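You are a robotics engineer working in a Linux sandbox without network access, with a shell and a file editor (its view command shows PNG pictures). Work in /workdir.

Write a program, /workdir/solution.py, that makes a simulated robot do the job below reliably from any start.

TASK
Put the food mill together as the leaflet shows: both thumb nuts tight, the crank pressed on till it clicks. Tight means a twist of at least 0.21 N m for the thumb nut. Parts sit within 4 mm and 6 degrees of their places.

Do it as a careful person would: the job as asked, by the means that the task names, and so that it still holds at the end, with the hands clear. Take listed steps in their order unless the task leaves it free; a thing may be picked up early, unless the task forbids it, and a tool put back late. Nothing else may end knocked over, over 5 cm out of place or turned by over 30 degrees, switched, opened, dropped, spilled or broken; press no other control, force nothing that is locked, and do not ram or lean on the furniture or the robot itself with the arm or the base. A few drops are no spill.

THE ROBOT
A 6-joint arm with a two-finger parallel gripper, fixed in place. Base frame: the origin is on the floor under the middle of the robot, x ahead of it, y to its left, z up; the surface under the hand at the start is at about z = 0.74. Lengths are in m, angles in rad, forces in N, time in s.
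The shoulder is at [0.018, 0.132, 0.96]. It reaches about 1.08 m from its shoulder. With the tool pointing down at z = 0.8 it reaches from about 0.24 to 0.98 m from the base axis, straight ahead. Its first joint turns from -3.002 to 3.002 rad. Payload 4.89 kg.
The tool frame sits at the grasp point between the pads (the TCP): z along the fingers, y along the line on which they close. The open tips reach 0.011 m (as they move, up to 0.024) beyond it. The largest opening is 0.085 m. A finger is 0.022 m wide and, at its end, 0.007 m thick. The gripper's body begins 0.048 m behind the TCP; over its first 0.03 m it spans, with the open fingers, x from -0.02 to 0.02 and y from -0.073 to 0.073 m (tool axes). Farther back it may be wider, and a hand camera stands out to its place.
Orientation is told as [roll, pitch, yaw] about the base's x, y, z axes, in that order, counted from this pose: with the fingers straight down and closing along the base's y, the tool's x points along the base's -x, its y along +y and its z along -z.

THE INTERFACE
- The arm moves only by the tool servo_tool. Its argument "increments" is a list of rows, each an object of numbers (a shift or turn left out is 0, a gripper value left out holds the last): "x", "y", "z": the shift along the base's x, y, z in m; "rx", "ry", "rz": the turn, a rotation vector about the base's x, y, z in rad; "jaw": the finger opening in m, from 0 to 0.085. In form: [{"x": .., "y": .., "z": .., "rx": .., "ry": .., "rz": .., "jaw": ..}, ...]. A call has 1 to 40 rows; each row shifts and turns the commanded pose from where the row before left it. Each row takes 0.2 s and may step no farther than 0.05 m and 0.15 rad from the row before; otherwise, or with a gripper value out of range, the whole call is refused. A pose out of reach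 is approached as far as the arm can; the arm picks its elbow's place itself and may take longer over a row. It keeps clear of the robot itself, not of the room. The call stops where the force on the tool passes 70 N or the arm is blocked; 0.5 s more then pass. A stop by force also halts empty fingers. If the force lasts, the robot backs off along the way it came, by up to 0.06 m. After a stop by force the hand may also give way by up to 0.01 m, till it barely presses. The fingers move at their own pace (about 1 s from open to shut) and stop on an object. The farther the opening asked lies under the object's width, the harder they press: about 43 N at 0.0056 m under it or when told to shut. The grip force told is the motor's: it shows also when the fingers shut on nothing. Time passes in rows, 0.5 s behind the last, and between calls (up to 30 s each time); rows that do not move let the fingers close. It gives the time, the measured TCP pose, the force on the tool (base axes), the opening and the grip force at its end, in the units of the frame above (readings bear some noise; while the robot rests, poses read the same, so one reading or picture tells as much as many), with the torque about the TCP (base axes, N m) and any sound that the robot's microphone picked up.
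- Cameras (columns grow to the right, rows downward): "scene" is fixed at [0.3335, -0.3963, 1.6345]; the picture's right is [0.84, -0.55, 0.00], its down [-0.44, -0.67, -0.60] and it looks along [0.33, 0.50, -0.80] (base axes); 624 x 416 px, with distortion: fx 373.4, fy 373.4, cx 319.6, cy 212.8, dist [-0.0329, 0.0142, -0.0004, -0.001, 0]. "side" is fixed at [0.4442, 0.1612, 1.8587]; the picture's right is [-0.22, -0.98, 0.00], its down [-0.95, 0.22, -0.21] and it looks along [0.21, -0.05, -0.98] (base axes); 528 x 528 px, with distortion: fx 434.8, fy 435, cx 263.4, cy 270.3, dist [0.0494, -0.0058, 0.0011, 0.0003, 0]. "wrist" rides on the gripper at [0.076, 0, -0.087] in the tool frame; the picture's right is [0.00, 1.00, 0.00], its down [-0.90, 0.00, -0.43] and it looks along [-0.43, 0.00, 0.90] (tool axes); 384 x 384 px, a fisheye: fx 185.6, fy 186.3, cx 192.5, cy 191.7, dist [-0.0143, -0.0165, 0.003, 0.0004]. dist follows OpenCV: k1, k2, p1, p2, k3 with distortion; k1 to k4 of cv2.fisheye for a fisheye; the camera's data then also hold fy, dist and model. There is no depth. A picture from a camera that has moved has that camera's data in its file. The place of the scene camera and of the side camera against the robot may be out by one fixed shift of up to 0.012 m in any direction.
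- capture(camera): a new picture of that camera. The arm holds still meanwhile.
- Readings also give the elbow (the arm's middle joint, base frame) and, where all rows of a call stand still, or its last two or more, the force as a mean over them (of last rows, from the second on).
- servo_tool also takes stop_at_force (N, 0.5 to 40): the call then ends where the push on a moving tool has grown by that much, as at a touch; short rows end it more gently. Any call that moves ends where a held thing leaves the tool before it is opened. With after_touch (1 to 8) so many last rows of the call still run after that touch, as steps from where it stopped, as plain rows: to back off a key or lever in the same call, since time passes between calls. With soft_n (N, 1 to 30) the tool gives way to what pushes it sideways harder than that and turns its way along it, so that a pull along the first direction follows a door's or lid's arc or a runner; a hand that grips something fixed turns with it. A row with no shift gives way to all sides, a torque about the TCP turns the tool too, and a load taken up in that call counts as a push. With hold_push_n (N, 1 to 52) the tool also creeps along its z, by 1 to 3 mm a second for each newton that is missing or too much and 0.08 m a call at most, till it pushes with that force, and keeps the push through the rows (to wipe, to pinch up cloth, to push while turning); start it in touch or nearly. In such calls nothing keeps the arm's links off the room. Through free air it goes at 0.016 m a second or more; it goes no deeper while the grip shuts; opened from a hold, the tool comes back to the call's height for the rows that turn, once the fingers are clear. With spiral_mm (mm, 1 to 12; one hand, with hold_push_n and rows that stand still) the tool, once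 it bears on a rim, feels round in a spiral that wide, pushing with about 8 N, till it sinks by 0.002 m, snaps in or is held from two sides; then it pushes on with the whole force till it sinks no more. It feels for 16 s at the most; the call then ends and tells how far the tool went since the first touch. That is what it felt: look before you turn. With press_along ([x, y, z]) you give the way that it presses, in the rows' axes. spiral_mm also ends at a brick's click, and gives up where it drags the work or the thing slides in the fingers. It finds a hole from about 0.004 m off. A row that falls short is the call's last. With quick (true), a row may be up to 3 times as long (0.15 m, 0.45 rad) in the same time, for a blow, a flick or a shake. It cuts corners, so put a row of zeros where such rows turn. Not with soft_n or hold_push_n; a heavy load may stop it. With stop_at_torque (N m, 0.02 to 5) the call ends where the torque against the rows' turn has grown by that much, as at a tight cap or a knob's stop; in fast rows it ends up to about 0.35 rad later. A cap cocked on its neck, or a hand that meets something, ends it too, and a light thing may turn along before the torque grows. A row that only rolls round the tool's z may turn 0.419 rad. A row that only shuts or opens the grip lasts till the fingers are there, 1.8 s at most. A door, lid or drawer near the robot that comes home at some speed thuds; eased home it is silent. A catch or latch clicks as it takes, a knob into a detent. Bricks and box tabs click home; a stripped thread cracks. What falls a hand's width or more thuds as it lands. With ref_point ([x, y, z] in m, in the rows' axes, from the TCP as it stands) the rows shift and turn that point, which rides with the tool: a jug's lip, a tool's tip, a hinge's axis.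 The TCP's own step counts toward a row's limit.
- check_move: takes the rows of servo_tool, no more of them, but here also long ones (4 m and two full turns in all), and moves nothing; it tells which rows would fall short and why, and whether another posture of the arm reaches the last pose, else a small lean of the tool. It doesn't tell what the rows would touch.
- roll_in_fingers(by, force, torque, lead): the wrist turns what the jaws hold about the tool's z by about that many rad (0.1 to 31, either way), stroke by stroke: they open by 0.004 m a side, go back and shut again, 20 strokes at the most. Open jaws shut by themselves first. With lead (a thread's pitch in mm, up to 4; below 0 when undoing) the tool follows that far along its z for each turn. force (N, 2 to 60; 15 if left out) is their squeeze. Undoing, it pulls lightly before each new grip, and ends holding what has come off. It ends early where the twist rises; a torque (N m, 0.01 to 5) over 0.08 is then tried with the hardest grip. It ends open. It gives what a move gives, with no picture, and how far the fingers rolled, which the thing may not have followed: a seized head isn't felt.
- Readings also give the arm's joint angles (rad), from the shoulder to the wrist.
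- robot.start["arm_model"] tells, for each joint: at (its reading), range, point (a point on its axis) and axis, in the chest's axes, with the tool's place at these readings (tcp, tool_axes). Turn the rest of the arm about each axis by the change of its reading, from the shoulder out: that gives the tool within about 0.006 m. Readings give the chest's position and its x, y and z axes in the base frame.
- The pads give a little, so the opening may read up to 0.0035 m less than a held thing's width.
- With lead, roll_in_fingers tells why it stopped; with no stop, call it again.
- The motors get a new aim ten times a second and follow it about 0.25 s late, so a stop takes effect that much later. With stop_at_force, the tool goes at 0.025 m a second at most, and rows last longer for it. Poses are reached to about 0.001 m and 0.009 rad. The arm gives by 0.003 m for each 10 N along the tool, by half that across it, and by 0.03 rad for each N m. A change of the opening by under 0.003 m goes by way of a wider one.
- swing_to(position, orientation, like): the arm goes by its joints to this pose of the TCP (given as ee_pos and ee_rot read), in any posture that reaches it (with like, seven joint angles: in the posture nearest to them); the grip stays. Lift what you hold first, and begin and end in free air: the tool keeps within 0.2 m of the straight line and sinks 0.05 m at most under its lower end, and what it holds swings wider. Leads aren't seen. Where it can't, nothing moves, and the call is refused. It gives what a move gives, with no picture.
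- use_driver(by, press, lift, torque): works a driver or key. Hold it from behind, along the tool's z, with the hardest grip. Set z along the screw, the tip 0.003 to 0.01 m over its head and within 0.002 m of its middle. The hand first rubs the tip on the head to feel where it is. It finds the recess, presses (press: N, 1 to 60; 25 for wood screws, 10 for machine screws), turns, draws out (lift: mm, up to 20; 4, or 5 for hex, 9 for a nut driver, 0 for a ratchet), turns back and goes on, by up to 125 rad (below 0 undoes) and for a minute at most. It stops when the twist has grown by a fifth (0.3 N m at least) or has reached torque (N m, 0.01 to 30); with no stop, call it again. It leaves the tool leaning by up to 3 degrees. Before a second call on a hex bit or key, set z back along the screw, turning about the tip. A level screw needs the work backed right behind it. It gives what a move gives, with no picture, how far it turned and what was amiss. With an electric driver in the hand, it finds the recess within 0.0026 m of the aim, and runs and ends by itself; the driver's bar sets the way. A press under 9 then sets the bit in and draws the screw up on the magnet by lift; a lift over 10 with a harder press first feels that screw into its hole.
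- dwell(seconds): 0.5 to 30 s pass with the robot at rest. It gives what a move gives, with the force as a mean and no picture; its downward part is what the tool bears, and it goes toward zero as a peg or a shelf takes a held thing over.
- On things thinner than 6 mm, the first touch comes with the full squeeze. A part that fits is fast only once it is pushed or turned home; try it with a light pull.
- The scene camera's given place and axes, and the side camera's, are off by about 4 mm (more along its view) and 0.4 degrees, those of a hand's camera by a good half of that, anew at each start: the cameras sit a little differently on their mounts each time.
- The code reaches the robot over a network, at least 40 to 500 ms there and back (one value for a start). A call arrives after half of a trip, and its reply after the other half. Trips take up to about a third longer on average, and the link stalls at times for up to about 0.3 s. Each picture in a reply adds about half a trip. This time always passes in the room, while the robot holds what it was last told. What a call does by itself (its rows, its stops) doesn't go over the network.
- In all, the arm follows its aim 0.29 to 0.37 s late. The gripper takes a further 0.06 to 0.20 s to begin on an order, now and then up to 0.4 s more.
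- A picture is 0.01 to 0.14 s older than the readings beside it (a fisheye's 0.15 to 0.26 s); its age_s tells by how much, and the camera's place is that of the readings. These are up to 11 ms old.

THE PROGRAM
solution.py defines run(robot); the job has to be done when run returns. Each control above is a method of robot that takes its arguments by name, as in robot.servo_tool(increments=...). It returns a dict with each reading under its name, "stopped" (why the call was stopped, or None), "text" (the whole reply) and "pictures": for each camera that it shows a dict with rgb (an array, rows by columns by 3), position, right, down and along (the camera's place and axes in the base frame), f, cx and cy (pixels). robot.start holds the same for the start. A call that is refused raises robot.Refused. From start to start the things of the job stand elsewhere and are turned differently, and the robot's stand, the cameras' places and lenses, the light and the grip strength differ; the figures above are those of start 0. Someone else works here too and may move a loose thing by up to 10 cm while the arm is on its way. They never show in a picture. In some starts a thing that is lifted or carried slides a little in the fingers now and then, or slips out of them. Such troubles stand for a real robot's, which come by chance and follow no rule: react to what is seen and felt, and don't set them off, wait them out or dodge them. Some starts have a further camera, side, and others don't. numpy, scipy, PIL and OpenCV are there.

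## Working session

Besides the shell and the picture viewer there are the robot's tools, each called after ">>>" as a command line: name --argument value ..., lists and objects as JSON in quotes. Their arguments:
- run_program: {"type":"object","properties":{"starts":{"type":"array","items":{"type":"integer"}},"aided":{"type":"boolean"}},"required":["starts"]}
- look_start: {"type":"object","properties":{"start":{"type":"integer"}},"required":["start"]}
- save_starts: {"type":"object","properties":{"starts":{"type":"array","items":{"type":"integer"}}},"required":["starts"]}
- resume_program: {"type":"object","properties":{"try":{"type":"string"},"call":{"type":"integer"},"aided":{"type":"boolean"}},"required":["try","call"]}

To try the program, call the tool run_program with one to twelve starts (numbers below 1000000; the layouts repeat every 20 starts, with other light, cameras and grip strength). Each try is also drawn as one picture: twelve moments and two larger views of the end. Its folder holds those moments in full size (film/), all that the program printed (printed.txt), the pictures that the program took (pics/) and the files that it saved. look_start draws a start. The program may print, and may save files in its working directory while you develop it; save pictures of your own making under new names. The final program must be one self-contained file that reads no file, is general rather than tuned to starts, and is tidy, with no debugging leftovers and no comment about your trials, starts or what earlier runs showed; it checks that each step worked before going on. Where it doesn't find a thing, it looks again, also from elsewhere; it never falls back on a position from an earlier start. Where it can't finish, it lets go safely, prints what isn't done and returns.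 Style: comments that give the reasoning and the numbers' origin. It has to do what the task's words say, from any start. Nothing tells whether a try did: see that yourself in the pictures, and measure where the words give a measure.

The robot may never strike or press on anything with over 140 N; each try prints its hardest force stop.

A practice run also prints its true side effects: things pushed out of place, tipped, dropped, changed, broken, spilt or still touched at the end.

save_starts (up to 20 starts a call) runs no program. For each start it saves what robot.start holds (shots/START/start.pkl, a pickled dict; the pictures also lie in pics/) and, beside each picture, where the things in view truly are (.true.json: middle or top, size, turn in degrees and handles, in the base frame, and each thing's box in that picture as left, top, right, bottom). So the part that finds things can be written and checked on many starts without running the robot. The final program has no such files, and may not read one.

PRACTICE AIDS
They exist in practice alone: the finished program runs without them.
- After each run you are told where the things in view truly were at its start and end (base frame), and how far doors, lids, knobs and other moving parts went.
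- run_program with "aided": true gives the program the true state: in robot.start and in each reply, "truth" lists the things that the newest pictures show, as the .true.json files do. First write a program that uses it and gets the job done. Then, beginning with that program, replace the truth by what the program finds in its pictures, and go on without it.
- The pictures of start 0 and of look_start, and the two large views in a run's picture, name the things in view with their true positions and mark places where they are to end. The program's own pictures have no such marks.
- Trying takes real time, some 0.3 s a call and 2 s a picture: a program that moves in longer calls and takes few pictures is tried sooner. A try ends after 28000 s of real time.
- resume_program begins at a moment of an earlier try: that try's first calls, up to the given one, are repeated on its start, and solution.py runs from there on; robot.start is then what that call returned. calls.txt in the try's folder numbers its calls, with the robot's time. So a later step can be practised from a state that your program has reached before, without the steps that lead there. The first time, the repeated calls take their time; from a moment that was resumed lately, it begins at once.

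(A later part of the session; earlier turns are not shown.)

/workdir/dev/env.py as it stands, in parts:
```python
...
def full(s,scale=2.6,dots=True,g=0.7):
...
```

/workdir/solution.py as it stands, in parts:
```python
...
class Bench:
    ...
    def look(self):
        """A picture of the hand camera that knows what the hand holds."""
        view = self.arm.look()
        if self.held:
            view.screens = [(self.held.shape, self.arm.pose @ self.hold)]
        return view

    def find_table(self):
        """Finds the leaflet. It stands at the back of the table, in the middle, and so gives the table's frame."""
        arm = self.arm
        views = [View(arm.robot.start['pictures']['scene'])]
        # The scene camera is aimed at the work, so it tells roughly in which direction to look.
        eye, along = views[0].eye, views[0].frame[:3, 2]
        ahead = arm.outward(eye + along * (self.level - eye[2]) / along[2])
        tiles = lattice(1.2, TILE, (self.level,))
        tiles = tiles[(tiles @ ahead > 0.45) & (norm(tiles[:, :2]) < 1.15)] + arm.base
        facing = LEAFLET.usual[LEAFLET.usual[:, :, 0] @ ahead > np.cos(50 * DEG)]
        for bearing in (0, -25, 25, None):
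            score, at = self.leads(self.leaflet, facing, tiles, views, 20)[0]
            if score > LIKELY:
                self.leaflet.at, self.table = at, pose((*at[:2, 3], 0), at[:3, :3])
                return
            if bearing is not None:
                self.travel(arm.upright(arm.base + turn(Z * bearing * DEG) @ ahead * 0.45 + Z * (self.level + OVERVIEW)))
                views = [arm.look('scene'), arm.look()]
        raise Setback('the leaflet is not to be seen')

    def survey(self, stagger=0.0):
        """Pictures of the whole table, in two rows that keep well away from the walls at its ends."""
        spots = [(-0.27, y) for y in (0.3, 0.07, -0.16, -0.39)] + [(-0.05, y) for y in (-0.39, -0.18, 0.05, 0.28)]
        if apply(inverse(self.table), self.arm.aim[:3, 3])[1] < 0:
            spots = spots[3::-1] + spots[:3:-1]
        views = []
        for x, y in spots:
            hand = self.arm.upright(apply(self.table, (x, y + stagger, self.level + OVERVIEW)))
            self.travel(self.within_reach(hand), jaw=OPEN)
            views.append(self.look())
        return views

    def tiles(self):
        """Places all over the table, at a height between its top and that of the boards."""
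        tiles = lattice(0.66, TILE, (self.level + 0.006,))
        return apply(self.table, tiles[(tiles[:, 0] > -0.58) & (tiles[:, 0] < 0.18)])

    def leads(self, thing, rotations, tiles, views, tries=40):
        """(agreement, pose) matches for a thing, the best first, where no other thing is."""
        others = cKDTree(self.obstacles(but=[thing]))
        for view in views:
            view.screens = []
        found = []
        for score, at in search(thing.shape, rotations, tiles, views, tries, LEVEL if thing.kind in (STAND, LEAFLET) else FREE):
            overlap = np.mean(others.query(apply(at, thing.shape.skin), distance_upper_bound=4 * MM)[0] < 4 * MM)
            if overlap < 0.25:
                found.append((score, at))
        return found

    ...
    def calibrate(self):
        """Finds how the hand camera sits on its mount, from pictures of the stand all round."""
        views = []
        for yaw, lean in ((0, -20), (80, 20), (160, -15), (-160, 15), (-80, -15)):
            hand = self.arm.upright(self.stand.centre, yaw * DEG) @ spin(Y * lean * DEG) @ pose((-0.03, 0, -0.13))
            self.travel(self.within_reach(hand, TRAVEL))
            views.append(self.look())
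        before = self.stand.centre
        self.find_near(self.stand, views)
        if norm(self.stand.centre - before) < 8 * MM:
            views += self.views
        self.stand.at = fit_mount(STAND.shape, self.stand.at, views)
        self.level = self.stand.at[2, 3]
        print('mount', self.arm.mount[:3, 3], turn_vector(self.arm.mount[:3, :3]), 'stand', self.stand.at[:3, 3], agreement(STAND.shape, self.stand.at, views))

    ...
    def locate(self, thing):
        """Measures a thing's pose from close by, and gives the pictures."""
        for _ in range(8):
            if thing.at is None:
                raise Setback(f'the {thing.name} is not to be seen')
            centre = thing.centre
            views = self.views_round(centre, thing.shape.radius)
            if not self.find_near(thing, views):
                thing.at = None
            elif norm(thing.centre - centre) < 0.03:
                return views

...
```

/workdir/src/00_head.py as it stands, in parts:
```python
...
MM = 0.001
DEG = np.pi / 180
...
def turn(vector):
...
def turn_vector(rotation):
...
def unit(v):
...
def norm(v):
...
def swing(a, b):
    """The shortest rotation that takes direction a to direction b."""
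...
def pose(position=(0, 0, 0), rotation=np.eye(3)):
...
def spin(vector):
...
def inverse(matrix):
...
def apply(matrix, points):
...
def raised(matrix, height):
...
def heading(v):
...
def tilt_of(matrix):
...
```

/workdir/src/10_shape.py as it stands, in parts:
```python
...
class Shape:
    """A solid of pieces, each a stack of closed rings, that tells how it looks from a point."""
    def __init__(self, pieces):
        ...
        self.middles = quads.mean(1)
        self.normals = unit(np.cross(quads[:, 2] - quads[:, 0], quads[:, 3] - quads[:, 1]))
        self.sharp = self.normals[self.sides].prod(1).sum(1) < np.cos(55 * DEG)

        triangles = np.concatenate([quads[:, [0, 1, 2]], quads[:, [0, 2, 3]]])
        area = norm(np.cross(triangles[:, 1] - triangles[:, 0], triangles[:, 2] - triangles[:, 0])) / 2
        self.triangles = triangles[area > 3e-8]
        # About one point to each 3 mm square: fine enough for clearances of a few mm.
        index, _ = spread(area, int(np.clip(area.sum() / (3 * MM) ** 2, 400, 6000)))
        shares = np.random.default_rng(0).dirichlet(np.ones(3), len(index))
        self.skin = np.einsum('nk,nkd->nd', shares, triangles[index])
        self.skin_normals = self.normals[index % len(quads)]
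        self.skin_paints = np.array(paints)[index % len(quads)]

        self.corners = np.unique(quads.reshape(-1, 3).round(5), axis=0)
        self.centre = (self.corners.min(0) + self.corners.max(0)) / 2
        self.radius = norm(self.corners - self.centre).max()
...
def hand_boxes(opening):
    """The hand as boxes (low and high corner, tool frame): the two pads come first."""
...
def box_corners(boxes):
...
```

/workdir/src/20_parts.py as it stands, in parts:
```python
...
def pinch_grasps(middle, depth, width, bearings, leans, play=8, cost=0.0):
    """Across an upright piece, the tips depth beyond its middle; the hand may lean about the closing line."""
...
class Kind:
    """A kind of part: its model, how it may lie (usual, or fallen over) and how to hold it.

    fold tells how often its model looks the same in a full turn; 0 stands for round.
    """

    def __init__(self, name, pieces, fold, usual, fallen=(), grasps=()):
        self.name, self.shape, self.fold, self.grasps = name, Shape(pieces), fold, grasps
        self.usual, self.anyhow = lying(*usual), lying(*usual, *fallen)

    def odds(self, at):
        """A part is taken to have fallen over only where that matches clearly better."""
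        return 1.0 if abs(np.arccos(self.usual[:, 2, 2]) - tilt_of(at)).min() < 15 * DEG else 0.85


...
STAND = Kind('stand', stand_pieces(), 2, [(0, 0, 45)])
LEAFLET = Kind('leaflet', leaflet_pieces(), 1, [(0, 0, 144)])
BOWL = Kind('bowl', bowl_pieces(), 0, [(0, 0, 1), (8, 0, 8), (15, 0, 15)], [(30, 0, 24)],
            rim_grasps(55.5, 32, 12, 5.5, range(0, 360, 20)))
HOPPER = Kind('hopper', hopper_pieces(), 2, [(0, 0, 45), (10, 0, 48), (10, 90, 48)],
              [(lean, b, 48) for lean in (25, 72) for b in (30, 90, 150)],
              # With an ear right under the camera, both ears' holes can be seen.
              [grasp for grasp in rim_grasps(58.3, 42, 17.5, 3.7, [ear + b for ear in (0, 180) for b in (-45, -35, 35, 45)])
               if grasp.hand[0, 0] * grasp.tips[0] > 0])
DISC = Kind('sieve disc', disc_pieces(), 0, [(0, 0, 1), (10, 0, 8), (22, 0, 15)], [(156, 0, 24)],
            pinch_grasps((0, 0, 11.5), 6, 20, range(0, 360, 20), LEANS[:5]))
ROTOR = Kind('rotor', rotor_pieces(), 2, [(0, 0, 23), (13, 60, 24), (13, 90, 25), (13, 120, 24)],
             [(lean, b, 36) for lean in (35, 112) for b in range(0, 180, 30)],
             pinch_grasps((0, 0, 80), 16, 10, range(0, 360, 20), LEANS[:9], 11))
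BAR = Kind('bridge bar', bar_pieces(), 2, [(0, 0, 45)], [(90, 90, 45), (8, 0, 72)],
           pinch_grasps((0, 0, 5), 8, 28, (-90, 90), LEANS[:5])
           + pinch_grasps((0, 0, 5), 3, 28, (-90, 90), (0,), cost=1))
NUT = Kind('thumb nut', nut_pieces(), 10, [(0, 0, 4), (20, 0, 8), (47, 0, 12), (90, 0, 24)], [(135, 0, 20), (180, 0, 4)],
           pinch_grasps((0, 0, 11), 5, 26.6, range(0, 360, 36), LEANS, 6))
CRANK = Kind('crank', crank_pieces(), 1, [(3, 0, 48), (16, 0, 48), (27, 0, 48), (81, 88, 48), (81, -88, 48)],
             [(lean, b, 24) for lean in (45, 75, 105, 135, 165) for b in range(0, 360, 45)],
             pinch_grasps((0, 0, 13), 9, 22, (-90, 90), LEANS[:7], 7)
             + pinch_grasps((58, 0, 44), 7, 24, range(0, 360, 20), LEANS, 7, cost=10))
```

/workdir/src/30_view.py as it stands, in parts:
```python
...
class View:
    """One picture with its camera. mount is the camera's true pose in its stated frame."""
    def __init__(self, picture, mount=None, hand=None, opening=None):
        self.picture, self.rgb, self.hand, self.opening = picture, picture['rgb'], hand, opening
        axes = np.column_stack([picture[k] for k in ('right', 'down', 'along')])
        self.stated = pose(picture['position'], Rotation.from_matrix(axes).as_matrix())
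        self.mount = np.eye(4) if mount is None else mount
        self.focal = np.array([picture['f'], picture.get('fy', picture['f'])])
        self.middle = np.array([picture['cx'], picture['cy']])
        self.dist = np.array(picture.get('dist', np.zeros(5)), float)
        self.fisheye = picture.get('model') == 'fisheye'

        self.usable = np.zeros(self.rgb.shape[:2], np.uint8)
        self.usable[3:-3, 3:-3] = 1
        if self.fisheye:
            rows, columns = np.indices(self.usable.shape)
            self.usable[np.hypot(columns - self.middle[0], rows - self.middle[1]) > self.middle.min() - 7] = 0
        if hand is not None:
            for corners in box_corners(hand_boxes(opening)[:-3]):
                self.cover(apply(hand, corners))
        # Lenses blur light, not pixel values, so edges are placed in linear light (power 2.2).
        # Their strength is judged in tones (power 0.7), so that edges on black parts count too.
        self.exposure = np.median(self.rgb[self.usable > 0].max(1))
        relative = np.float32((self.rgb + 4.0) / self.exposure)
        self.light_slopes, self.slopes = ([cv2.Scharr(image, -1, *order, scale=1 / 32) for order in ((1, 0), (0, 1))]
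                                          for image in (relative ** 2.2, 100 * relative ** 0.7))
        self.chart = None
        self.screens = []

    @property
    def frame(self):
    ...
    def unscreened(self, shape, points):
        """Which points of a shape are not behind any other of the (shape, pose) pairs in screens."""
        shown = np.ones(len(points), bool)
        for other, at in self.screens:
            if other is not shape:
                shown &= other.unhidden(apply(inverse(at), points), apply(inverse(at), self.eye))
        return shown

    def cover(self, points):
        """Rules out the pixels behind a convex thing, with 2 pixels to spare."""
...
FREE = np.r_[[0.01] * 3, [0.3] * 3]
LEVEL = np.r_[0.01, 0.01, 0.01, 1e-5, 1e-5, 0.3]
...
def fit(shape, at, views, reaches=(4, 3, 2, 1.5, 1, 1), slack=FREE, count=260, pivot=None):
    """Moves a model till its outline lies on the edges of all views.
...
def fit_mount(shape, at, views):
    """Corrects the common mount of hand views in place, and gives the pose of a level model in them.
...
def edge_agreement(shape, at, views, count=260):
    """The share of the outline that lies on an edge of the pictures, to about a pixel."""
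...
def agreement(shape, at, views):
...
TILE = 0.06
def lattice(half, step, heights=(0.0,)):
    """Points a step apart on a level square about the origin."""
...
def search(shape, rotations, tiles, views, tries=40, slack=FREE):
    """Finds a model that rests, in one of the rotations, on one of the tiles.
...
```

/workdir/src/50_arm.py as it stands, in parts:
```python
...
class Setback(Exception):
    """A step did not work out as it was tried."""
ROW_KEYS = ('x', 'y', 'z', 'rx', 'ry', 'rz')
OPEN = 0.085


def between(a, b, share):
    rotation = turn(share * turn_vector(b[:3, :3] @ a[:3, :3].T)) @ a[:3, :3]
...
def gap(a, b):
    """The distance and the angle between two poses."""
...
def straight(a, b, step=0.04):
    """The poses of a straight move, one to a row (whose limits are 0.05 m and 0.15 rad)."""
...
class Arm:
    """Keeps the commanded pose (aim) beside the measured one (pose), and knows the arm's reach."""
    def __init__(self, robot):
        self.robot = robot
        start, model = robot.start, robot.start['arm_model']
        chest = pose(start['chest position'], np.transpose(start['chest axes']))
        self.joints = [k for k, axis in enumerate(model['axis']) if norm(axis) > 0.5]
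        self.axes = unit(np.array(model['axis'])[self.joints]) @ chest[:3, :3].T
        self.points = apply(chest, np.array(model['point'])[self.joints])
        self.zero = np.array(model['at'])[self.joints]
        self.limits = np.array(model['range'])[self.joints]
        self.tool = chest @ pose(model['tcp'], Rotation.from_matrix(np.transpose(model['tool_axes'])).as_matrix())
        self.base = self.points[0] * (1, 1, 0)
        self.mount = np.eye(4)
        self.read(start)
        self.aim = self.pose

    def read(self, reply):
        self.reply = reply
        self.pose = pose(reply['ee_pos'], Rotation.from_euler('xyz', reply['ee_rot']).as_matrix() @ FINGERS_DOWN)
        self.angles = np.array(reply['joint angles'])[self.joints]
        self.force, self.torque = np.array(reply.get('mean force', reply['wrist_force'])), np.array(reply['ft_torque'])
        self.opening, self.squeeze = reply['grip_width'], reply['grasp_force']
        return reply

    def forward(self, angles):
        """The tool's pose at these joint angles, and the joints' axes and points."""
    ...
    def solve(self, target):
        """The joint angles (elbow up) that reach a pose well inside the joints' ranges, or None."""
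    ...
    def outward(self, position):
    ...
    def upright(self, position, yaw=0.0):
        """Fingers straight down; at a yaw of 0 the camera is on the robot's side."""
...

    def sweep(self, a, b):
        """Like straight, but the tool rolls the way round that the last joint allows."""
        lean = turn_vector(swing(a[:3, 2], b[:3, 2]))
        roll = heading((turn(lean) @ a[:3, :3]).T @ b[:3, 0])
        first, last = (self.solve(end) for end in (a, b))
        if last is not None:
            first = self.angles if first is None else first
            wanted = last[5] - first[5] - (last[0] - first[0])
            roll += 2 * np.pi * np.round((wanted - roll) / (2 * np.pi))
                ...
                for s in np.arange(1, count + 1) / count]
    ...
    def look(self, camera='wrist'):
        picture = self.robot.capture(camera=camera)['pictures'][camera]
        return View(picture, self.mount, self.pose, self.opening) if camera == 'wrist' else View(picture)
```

```bash
cd /workdir; python3 - <<'E'
p='src/50_arm.py'; s=open(p).read()
s=s.replace("""        self.read(start)
        self.aim = self.pose

    def read(self, reply):
        self.reply = reply
""","""        self.sounds = ''
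        self.read(start)
        self.reset_aim()

    def reset_aim(self):
        self.aim, self.readings = self.pose, 1

    def read(self, reply):
""")
s=s.replace("""        self.opening, self.squeeze = reply['grip_width'], reply['grasp_force']
""","""        self.opening = reply['grip_width']
        self.sounds += ''.join(line for line in reply['text'].splitlines() if line.startswith('heard'))
""")
s=s[:s.index("    def sweep(self, a, b):")]+'''    def sweep(self, target):
        """Poses from the aim to the target, on which the tool rolls the way round that the last joint allows."""
        start, last = self.aim, self.solve(target)
        lean = turn_vector(swing(start[:3, 2], target[:3, 2]))
        roll = heading((turn(lean) @ start[:3, :3]).T @ target[:3, 0])
        if last is not None:
            change = last - self.angles
            roll += 2 * np.pi * np.round((change[5] - change[0] - roll) / (2 * np.pi))
        shift = target[:3, 3] - start[:3, 3]
        count = int(max(2, np.ceil(norm(shift) / 0.035), np.ceil(np.hypot(norm(lean), roll) / 0.135)))
        return [pose(start[:3, 3] + s * shift, turn(s * lean) @ start[:3, :3] @ turn(Z * s * roll))
                for s in np.linspace(0, 1, count + 1)]

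    def follow(self, poses, jaw=None, rest=0, **options):
        """Runs through the poses, then stands for rest rows. Tells whether it got to the end."""
        rows = []
        for target in poses:
            # Rounded here, so that the aim kept is the very one that the robot adds up.
            step = np.r_[target[:3, 3] - self.aim[:3, 3],
                         turn_vector(target[:3, :3] @ self.aim[:3, :3].T)].round(4)
            self.aim = pose(self.aim[:3, 3] + step[:3], turn(step[3:]) @ self.aim[:3, :3])
            rows.append(dict(zip(ROW_KEYS, step.tolist())))
        rows += [{'z': 0.0} for _ in range(rest)]
        if jaw is not None:
            rows[0]['jaw'] = float(np.clip(jaw, 0, OPEN))
        for first in range(0, len(rows), 40):
            reply = self.read(self.robot.servo_tool(increments=rows[first:first + 40], **options))
            if reply['stopped'] or 'short' in reply['text']:
                self.reset_aim()
                return False
        if poses and rest and norm(self.force[:2]) < 1.5 and abs(self.force[2]) < 3.5:
            # In free air the tool ends anywhere within a millimetre of the true aim, so the readings are averaged.
            self.readings = min(self.readings + 1, 8)
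            self.aim = between(self.aim, self.pose, 1 / self.readings)
        return True

    def move(self, target, step=0.04, **options):
        return self.follow(straight(self.aim, target, step), **options)

    def feel(self, target, force, step=0.01):
        """Goes straight to a pose, unless the push grows by force first. Tells whether it got there."""
        start, readings = self.aim, self.readings
        if self.move(target, step, rest=REST, stop_at_force=force):
            return True
        way = target[:3, 3] - start[:3, 3]
        self.aim = between(start, target, np.clip((self.pose - start)[:3, 3] @ way / (way @ way + 1e-12), 0, 1))
        self.readings = readings
        self.follow([], rest=REST)
        return False

    def grip(self, opening):
        self.follow([], jaw=opening, rest=REST)

    def roll(self, angle, **options):
        """Screws what is between the fingers. Tells how far they rolled, and whether the twist stopped them."""
        reply = self.read(self.robot.roll_in_fingers(by=angle, **options))
        self.reset_aim()
        return reply['fingers rolled'], 'torque asked for' in (reply['stopped'] or '')

    def look(self, camera='wrist'):
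        picture = self.robot.capture(camera=camera)['pictures'][camera]
        return View(picture, self.mount, self.pose, self.opening) if camera == 'wrist' else View(picture)
'''
s=s.replace("""OPEN = 0.085
""","""OPEN = 0.085
# Rows of standing still before a picture: the arm follows late, and the picture is up to 0.26 s old.
REST = 2
""")
open(p,'w').write(s)

p='src/10_shape.py'; s=open(p).read()
s=s.replace("400, 6000)","400, 9000)")
open(p,'w').write(s)

p='src/20_parts.py'; s=open(p).read()
s=s.replace('''    fold tells how often its model looks the same in a full turn; 0 stands for round.
    """

    def __init__(self, name, pieces, fold, usual, fallen=(), grasps=()):
        self.name, self.shape, self.fold, self.grasps = name, Shape(pieces), fold, grasps
''','''    rest is the lean (degrees) at which it stands on a flat table.
    """

    def __init__(self, name, pieces, usual, fallen=(), grasps=(), rest=0):
        self.name, self.shape, self.grasps, self.rest = name, Shape(pieces), grasps, rest
''')
import re
s=re.sub(r"(_pieces\(\)), \d+, \[", r"\1, [", s)
s=s.replace("pinch_grasps((0, 0, 11), 5, 26.6","pinch_grasps((0, 0, 11), 7, 26.6")
s=s.replace("LEANS, 7, cost=10))","LEANS, 7, cost=10), rest=16)")
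open(p,'w').write(s)
E
cat > src/60_bench.py <<'E'


# --------------------------------------------------------------- the table

# Heights over the table: of a board, of the other things that have no model, and of the tallest part.
BOARD, CLUTTER, TALLEST = 0.011, 0.055, 0.17
# From the first height the hand camera shows a quarter of the table; under the second the wrist clears the shelf.
OVERVIEW, CEILING = 0.24, 0.34
HEADROOM = 0.022
# The walls stand 0.22 m behind the leaflet's foot and 0.72 m to its side; this leaves 3 to 4 cm.
BACK_WALL, SIDE_WALL = 0.19, 0.68
HOUSING = 0.065
# A true match agrees by 0.6 or more, the best chance match by under 0.5. A shape as large
# as the stand, or one that is tried at a single place, hardly reaches 0.25 by chance.
PRESENT, LIKELY, SURE = 0.3, 0.42, 0.5


class Thing:
    def __init__(self, kind):
        self.kind, self.name, self.shape = kind, kind.name, kind.shape
        self.at = None       # its pose, while it is loose and its place is known
        self.seated = None   # its pose on the stand, once it is part of the mill
        self.misses = []     # poses of the hand at which it could not be gripped

    @property
    def centre(self):
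        return apply(self.at, self.shape.centre)

    @property
    def skin(self):
        return apply(self.at, self.shape.skin)


class Bench:
    """Knows where things are, and moves the hand about among them.

    The mill begins as the bare stand; each part that is put on becomes a piece of its shape.
    """

    def __init__(self, robot):
        self.arm = Arm(robot)
        self.level = 0.74
        self.table = None
        self.leaflet, self.mill = Thing(LEAFLET), Thing(STAND)
        self.mill.seated = pose()
        self.parts = [Thing(kind) for kind in (BOWL, HOPPER, DISC, ROTOR, BAR, NUT, NUT, CRANK)]
        self.held = self.hold = None   # the part in the fingers, and its pose in the tool frame

    def placed(self, but=None):
        return [thing for thing in [self.leaflet, self.mill] + self.parts
                if thing.at is not None and thing not in (self.held, but)]

    def obstacles(self, but=None):
        return np.vstack([np.zeros((0, 3))] + [thing.skin for thing in self.placed(but)])

    def housings(self, hand):
        """The middles of the wrist's three housings; None if the hand is out of reach or too near a wall."""
        angles = self.arm.solve(hand) if hand[2, 3] < self.level + CEILING else None
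        if angles is None:
            return None
        wrist = np.vstack([self.arm.forward(angles)[2][3:5], apply(hand, Z * -0.242)])
        if self.table is not None:
            camera_and_palm = apply(hand, [(0.04, 0, -0.1), (0, 0, -0.04)])
            x, y, _ = apply(inverse(self.table), np.vstack([wrist, camera_and_palm])).T
            if x.max() + HOUSING > BACK_WALL or abs(y).max() + HOUSING > SIDE_WALL:
                return None
        return wrist

    def clearance(self, hand, opening, points):
        """The least gap between the hand and the points or the table; below 0 if the arm can't be there."""
        wrist = self.housings(hand)
        if wrist is None:
            return -1.0
        boxes, local = hand_boxes(opening), apply(inverse(hand), points)
        local = local[norm(local + Z * 0.13) < 0.2]
        heights = apply(hand, box_corners(boxes))[..., 2] - self.level
        # Only the pads and their backings may go lower than a board.
        return min(heights.min(), heights[4:].min() - BOARD,
                   np.maximum(boxes[:, :1] - local, local - boxes[:, 1:]).max(-1).min(initial=1),
                   wrist[:, 2].min() - self.level - CLUTTER - HOUSING,
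                   norm(points - wrist[:, None]).min(initial=1) - HOUSING)

    def relief(self, floor=CLUTTER):
        """A map of the heights of all things, in cells of 1 cm."""
        points, tops = self.obstacles(), np.full((300, 300), self.level + floor)
        np.maximum.at(tops, cells(points), points[:, 2])
        return tops

    def rise(self, hand, relief, berth=0.02):
        """How far a pose must rise for the hand and its load to be over everything within the berth."""
        corners = box_corners(hand_boxes(self.arm.opening if self.held else OPEN))
        body = ((corners[:, None] + corners[:, :, None]) / 2).reshape(-1, 3)
        if self.held:
            body = np.vstack([body, apply(self.hold, self.held.shape.skin[::5])])
        body, wrist = apply(hand, body), self.housings(hand)
        if wrist is not None:
            underside = HOUSING * unit(lattice(1.5, 1, (-0.6,)))
            body = np.vstack([body, *(wrist[:, None] + underside)])
        tops = ndimage.maximum_filter(relief, 1 + 2 * round(berth / 0.01))
        return max(0, (tops[cells(body)] + HEADROOM - body[:, 2]).max())

    def within_reach(self, hand, relief):
        """The pose, lifted over what is there and drawn in (or out) till the arm can be there; else None."""
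        way = self.arm.outward(hand[:3, 3]) * np.sign(0.55 - norm(hand[:2, 3] - self.arm.base[:2]))
        for shift in np.arange(0, 0.25, 0.02):
            tried = pose(way * shift) @ hand
            tried = raised(tried, self.rise(tried, relief, 0.03))
            if self.housings(tried) is not None:
                return tried
        return None

    def route(self, target):
        """A way that rises once and sinks once; bowed toward the robot where that keeps it lower or in reach."""
        arm, options = self.arm, []
        way = arm.sweep(target)
        unfound = self.mill.at is None or any(part.at is None and part.seated is None for part in self.parts)
        relief = self.relief(TALLEST if unfound and gap(arm.aim, target)[0] > 0.22 else CLUTTER)
        for bow in (0, 0.06, 0.12, 0.2, -0.08):
            path = [pose(-arm.outward(hand[:3, 3]) * bow * np.sin(share)) @ hand
                    for hand, share in zip(way, np.linspace(0, np.pi, len(way)))]
            places = np.array([hand[:3, 3] for hand in path])
            # Away from its ends the way keeps 10 cm off, as things may have been moved that far.
            berths = 0.02 + 0.4 * norm(places[:, None, :2] - places[[0, -1], :2]).min(1).clip(0, 0.2)
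            needed = places[:, 2] + [self.rise(hand, relief, berth) for hand, berth in zip(path, berths)]
            tops = np.minimum(np.maximum.accumulate(needed), np.maximum.accumulate(needed[::-1])[::-1])
            path = [raised(hand, up) for hand, up in zip(path, tops - places[:, 2])]
            barred = sum(self.housings(hand) is None for hand in path)
            options.append((barred + tops.max() + 0.4 * abs(bow), path))
            if not barred and tops.max() < places[[0, -1], 2].max() + 0.03:
                break
        path = min(options, key=lambda option: option[0])[1]
        return [arm.aim] + [hand for hand in path if self.housings(hand) is not None] + [target]

    def travel(self, target, jaw=None):
        path = self.route(target)
        rows = [hand for a, b in zip(path, path[1:]) if sum(gap(a, b)) > 1e-5 for hand in straight(a, b, 0.048)]
        if not self.arm.follow(rows, jaw=jaw, rest=REST):
            raise Setback('the arm stopped on its way')


def cells(points):
    return tuple(np.round(points[:, :2] / 0.01 + 150).astype(int).clip(0, 299).T)
E
cat > src/65_eyes.py <<'E'


# ----------------------------------------------------------------- looking

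class Eyes(Bench):
    """Finds things with the hand camera."""

    def look(self):
        """A picture of the hand camera that knows what the hand holds."""
        view = self.arm.look()
        if self.held:
            view.load = [(self.held.shape, self.arm.pose @ self.hold)]
        return view

    def look_from(self, hands):
        """Pictures from those of the poses that the arm can come near to."""
        views = []
        for hand in hands:
            hand = self.within_reach(hand, self.relief())
            if hand is not None:
                self.travel(hand, jaw=None if self.held else OPEN)
                views.append(self.look())
        if not views:
            raise Setback('no place to look from is within reach')
        return views

    def find_table(self):
        """Finds the leaflet. It stands at the back of the table, in the middle, and so gives the table's frame."""
        arm = self.arm
        views = [View(arm.robot.start['pictures']['scene'])]
        # The scene camera is aimed at the work, so it tells roughly in which direction to look.
        eye, along = views[0].eye, views[0].frame[:3, 2]
        ahead = arm.outward(eye + along * (self.level - eye[2]) / along[2])
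        tiles = lattice(1.2, TILE, (self.level,))
        tiles = tiles[(tiles @ ahead > 0.45) & (norm(tiles[:, :2]) < 1.15)] + arm.base
        facing = LEAFLET.usual[LEAFLET.usual[:, :, 0] @ ahead > np.cos(50 * DEG)]
        for bearing in (0, -25, 25, None):
            for score, at in self.leads(self.leaflet, facing, tiles, views, 20):
                if score > (PRESENT if bearing is None else LIKELY):
                    self.leaflet.at, self.table = at, pose((*at[:2, 3], 0), at[:3, :3])
                    return
            if bearing is not None:
                lookout = arm.base + turn(Z * bearing * DEG) @ ahead * 0.45 + Z * (self.level + OVERVIEW)
                views = self.look_from([arm.upright(lookout)]) + [arm.look('scene')]
        raise Setback('the leaflet is not to be seen')

    def survey(self, stagger):
        """Pictures of the whole table, in two rows that keep well away from the walls at its ends."""
        spots = [(-0.27, y) for y in (0.3, 0.07, -0.16, -0.39)] + [(-0.05, y) for y in (-0.39, -0.18, 0.05, 0.28)]
        if apply(inverse(self.table), self.arm.aim[:3, 3])[1] < 0:
            spots = spots[3::-1] + spots[:3:-1]
        lookouts = apply(self.table, [(x - abs(stagger), y + stagger, self.level + OVERVIEW) for x, y in spots])
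        views = self.look_from([self.arm.upright(lookout) for lookout in lookouts])
        self.leaflet.at = fit(LEAFLET.shape, self.leaflet.at, views, (12, 8, 6, 4, 3, 2, 1), LEVEL)
        # The leaflet's drawings must not be taken for the parts.
        for view in views:
            view.cover(apply(self.leaflet.at, LEAFLET.shape.corners))
        return views

    def table_tiles(self):
        """Places all over the table, at a height between its top and that of the boards."""
        tiles = lattice(0.66, TILE, (self.level + BOARD / 2,))
        return apply(self.table, tiles[(tiles[:, 0] > -0.58) & (tiles[:, 0] < BACK_WALL)])

    def leads(self, thing, rotations, tiles, views, tries=40):
        """(agreement, pose) matches for a thing, the best first, where no other thing is."""
        others, found = cKDTree(self.obstacles(but=thing)), []
        for view in views:
            view.screens = []
        for score, at in search(thing.shape, rotations, tiles, views, tries, FREE if thing in self.parts else LEVEL):
            skin = apply(at, thing.shape.skin)
            overlap = np.mean(others.query(skin, distance_upper_bound=3 * MM)[0] < 3 * MM)
            if overlap < 0.3 and skin[:, 2].min() > self.level - 0.03:
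                found.append((score, at))
        return found

    def take_stock(self, stagger):
        """Surveys the table, notes the likely place of everything, and calibrates the hand camera."""
        if self.table is None:
            self.find_table()
        things = [self.mill] + self.parts
        for thing in things:
            thing.at = None
        views = self.survey(stagger)
        for thing in things:
            for score, at in self.leads(thing, thing.kind.usual, self.table_tiles(), views)[:1]:
                note(thing.name, score, at[:3, 3])
                if score > (PRESENT if thing is self.mill else LIKELY):
                    thing.at = at
        if self.mill.at is None:
            raise Setback('the stand is not to be seen')
        self.calibrate(views)

    def calibrate(self, far_views):
        """Finds how the hand camera sits on its mount, from pictures of the stand all round."""
        stand, centre = self.mill, self.mill.centre
        views = self.look_from([self.arm.upright(centre, yaw * DEG) @ spin(Y * lean * DEG) @ pose((-0.03, 0, -0.14))
                                for yaw, lean in ((-140, 15), (-70, -15), (0, -20), (70, 20), (140, -15))])
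        if not self.find_near(stand, centre, views):
            raise Setback('the stand is no longer there')
        unmoved = norm(stand.centre - centre) < 8 * MM
        stand.at = fit_mount(stand.shape, stand.at, views + far_views * unmoved)
        note('mount', self.arm.mount[:3, 3], turn_vector(self.arm.mount[:3, :3]), 'stand', stand.at[:3, 3], unmoved, [round(edge_agreement(stand.shape, stand.at, [view]), 2) for view in views])
        if min(edge_agreement(stand.shape, stand.at, [view]) for view in views) < PRESENT:
            self.arm.mount = np.eye(4)
            raise Setback('the pictures of the stand do not agree')
        self.level = stand.at[2, 3]

    def views_round(self, centre, radius, yaw=0.0):
        """Three close pictures of a place from different sides, with the hand turned about as yaw says.

        The camera is 76 mm from the TCP; the fingers hide nothing that lies right under it.
        """
        side, relief, options = 0.06 + 0.3 * radius, self.relief(), []
        for tried in np.arange(-135, 136, 45) * DEG:
            over = self.arm.upright(centre + Z * (0.07 + 0.5 * radius), tried)
            wanted = [over @ pose((x - 0.075, y, 0)) for x, y in ((0, side), (side, 0), (0, -side))]
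            hands = [self.within_reach(hand, relief) for hand in wanted]
            shifts = sum(1 if b is None else gap(a, b)[0] for a, b in zip(wanted, hands))
            options.append((shifts + 0.01 * abs(tried - yaw), wanted))
        hands = min(options, key=lambda option: option[0])[1]
        nearer_first = gap(self.arm.aim, hands[0])[0] < gap(self.arm.aim, hands[2])[0]
        return self.look_from(hands if nearer_first else hands[::-1])

    def screened(self, views, thing, centre):
        """The views, told of the other things near a place, which may hide a part of this one."""
        for view in views:
            view.screens = [(other.shape, other.at) for other in self.placed(but=thing)
                            if norm(other.centre - centre) < other.shape.radius + 0.12]
        return views

    def find_near(self, thing, centre, views):
        """Looks for a thing, in any attitude, within 18 cm of a place. Tells whether it is found."""
        for half, tries in ((TILE, 12), (3 * TILE, 30)):
            tiles = lattice(half, TILE) + (*centre[:2], self.level + BOARD / 2)
            if thing is not self.mill:
                # Over the stand, a part may have come to lie at any height.
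                over = tiles[(abs(apply(inverse(self.mill.at), tiles)[:, :2]) < (0.13, 0.09)).all(1)]
                tiles = np.vstack([tiles] + [over + Z * height for height in np.arange(0.015, TALLEST, 0.015)])
            leads = [(thing.kind.odds(at) * agreement(thing.shape, at, self.screened(views, thing, at[:3, 3])), at)
                     for _, at in self.leads(thing, thing.kind.anyhow, tiles, views, tries)[:6]]
            note('  near', thing.name, [(round(s, 2), at[:3, 3].round(4).tolist(), round(tilt_of(at) / DEG)) for s, at in sorted(leads, key=lambda l: -l[0])[:2]])
            score, at = max(leads, key=lambda lead: lead[0], default=(0, None))
            if score > (PRESENT if thing is self.mill else SURE):
                thing.at = at
                return True
        return False

    def likely_places(self, thing):
        """Where to look for a thing: twice at its last place, then at the best matches of new surveys."""
        if thing.at is not None:
            yield from [thing.centre] * 2
        for stagger in (0.05, -0.08):
            tried = []
            for _, at in self.leads(thing, thing.kind.anyhow, self.table_tiles(), self.survey(stagger), 60):
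                centre = apply(at, thing.shape.centre)
                if len(tried) < 4 and all(norm(centre - other) > 0.05 for other in tried):
                    tried.append(centre)
                    yield centre

    def locate(self, thing):
        """Measures a thing's pose from close by, and gives the pictures."""
        for centre, yaw in zip(self.likely_places(thing), itertools.cycle((0, 90 * DEG, -90 * DEG))):
            for _ in range(3):
                views = self.views_round(centre, thing.shape.radius, yaw)
                if not self.find_near(thing, centre, views):
                    break
                if norm(thing.centre - centre) < 0.03:
                    return views
                centre = thing.centre
            if thing is not self.mill:
                thing.at = None
        raise Setback(f'the {thing.name} is not to be seen')
E
python3 - <<'E'
p='/workdir/src/30_view.py'; s=open(p).read()
s=s.replace("""        self.screens = []

    @property""","""        self.load, self.screens = [], []   # (shape, pose) of what the hand holds and of other things in the way

    @property""")
s=s.replace('''"""Which points of a shape are not behind any other of the (shape, pose) pairs in screens."""''','''"""Which points of a shape are not behind another thing."""''')
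s=s.replace("for other, at in self.screens:","for other, at in self.load + self.screens:")
open(p,'w').write(s)
E
```

```text
(no output)
```

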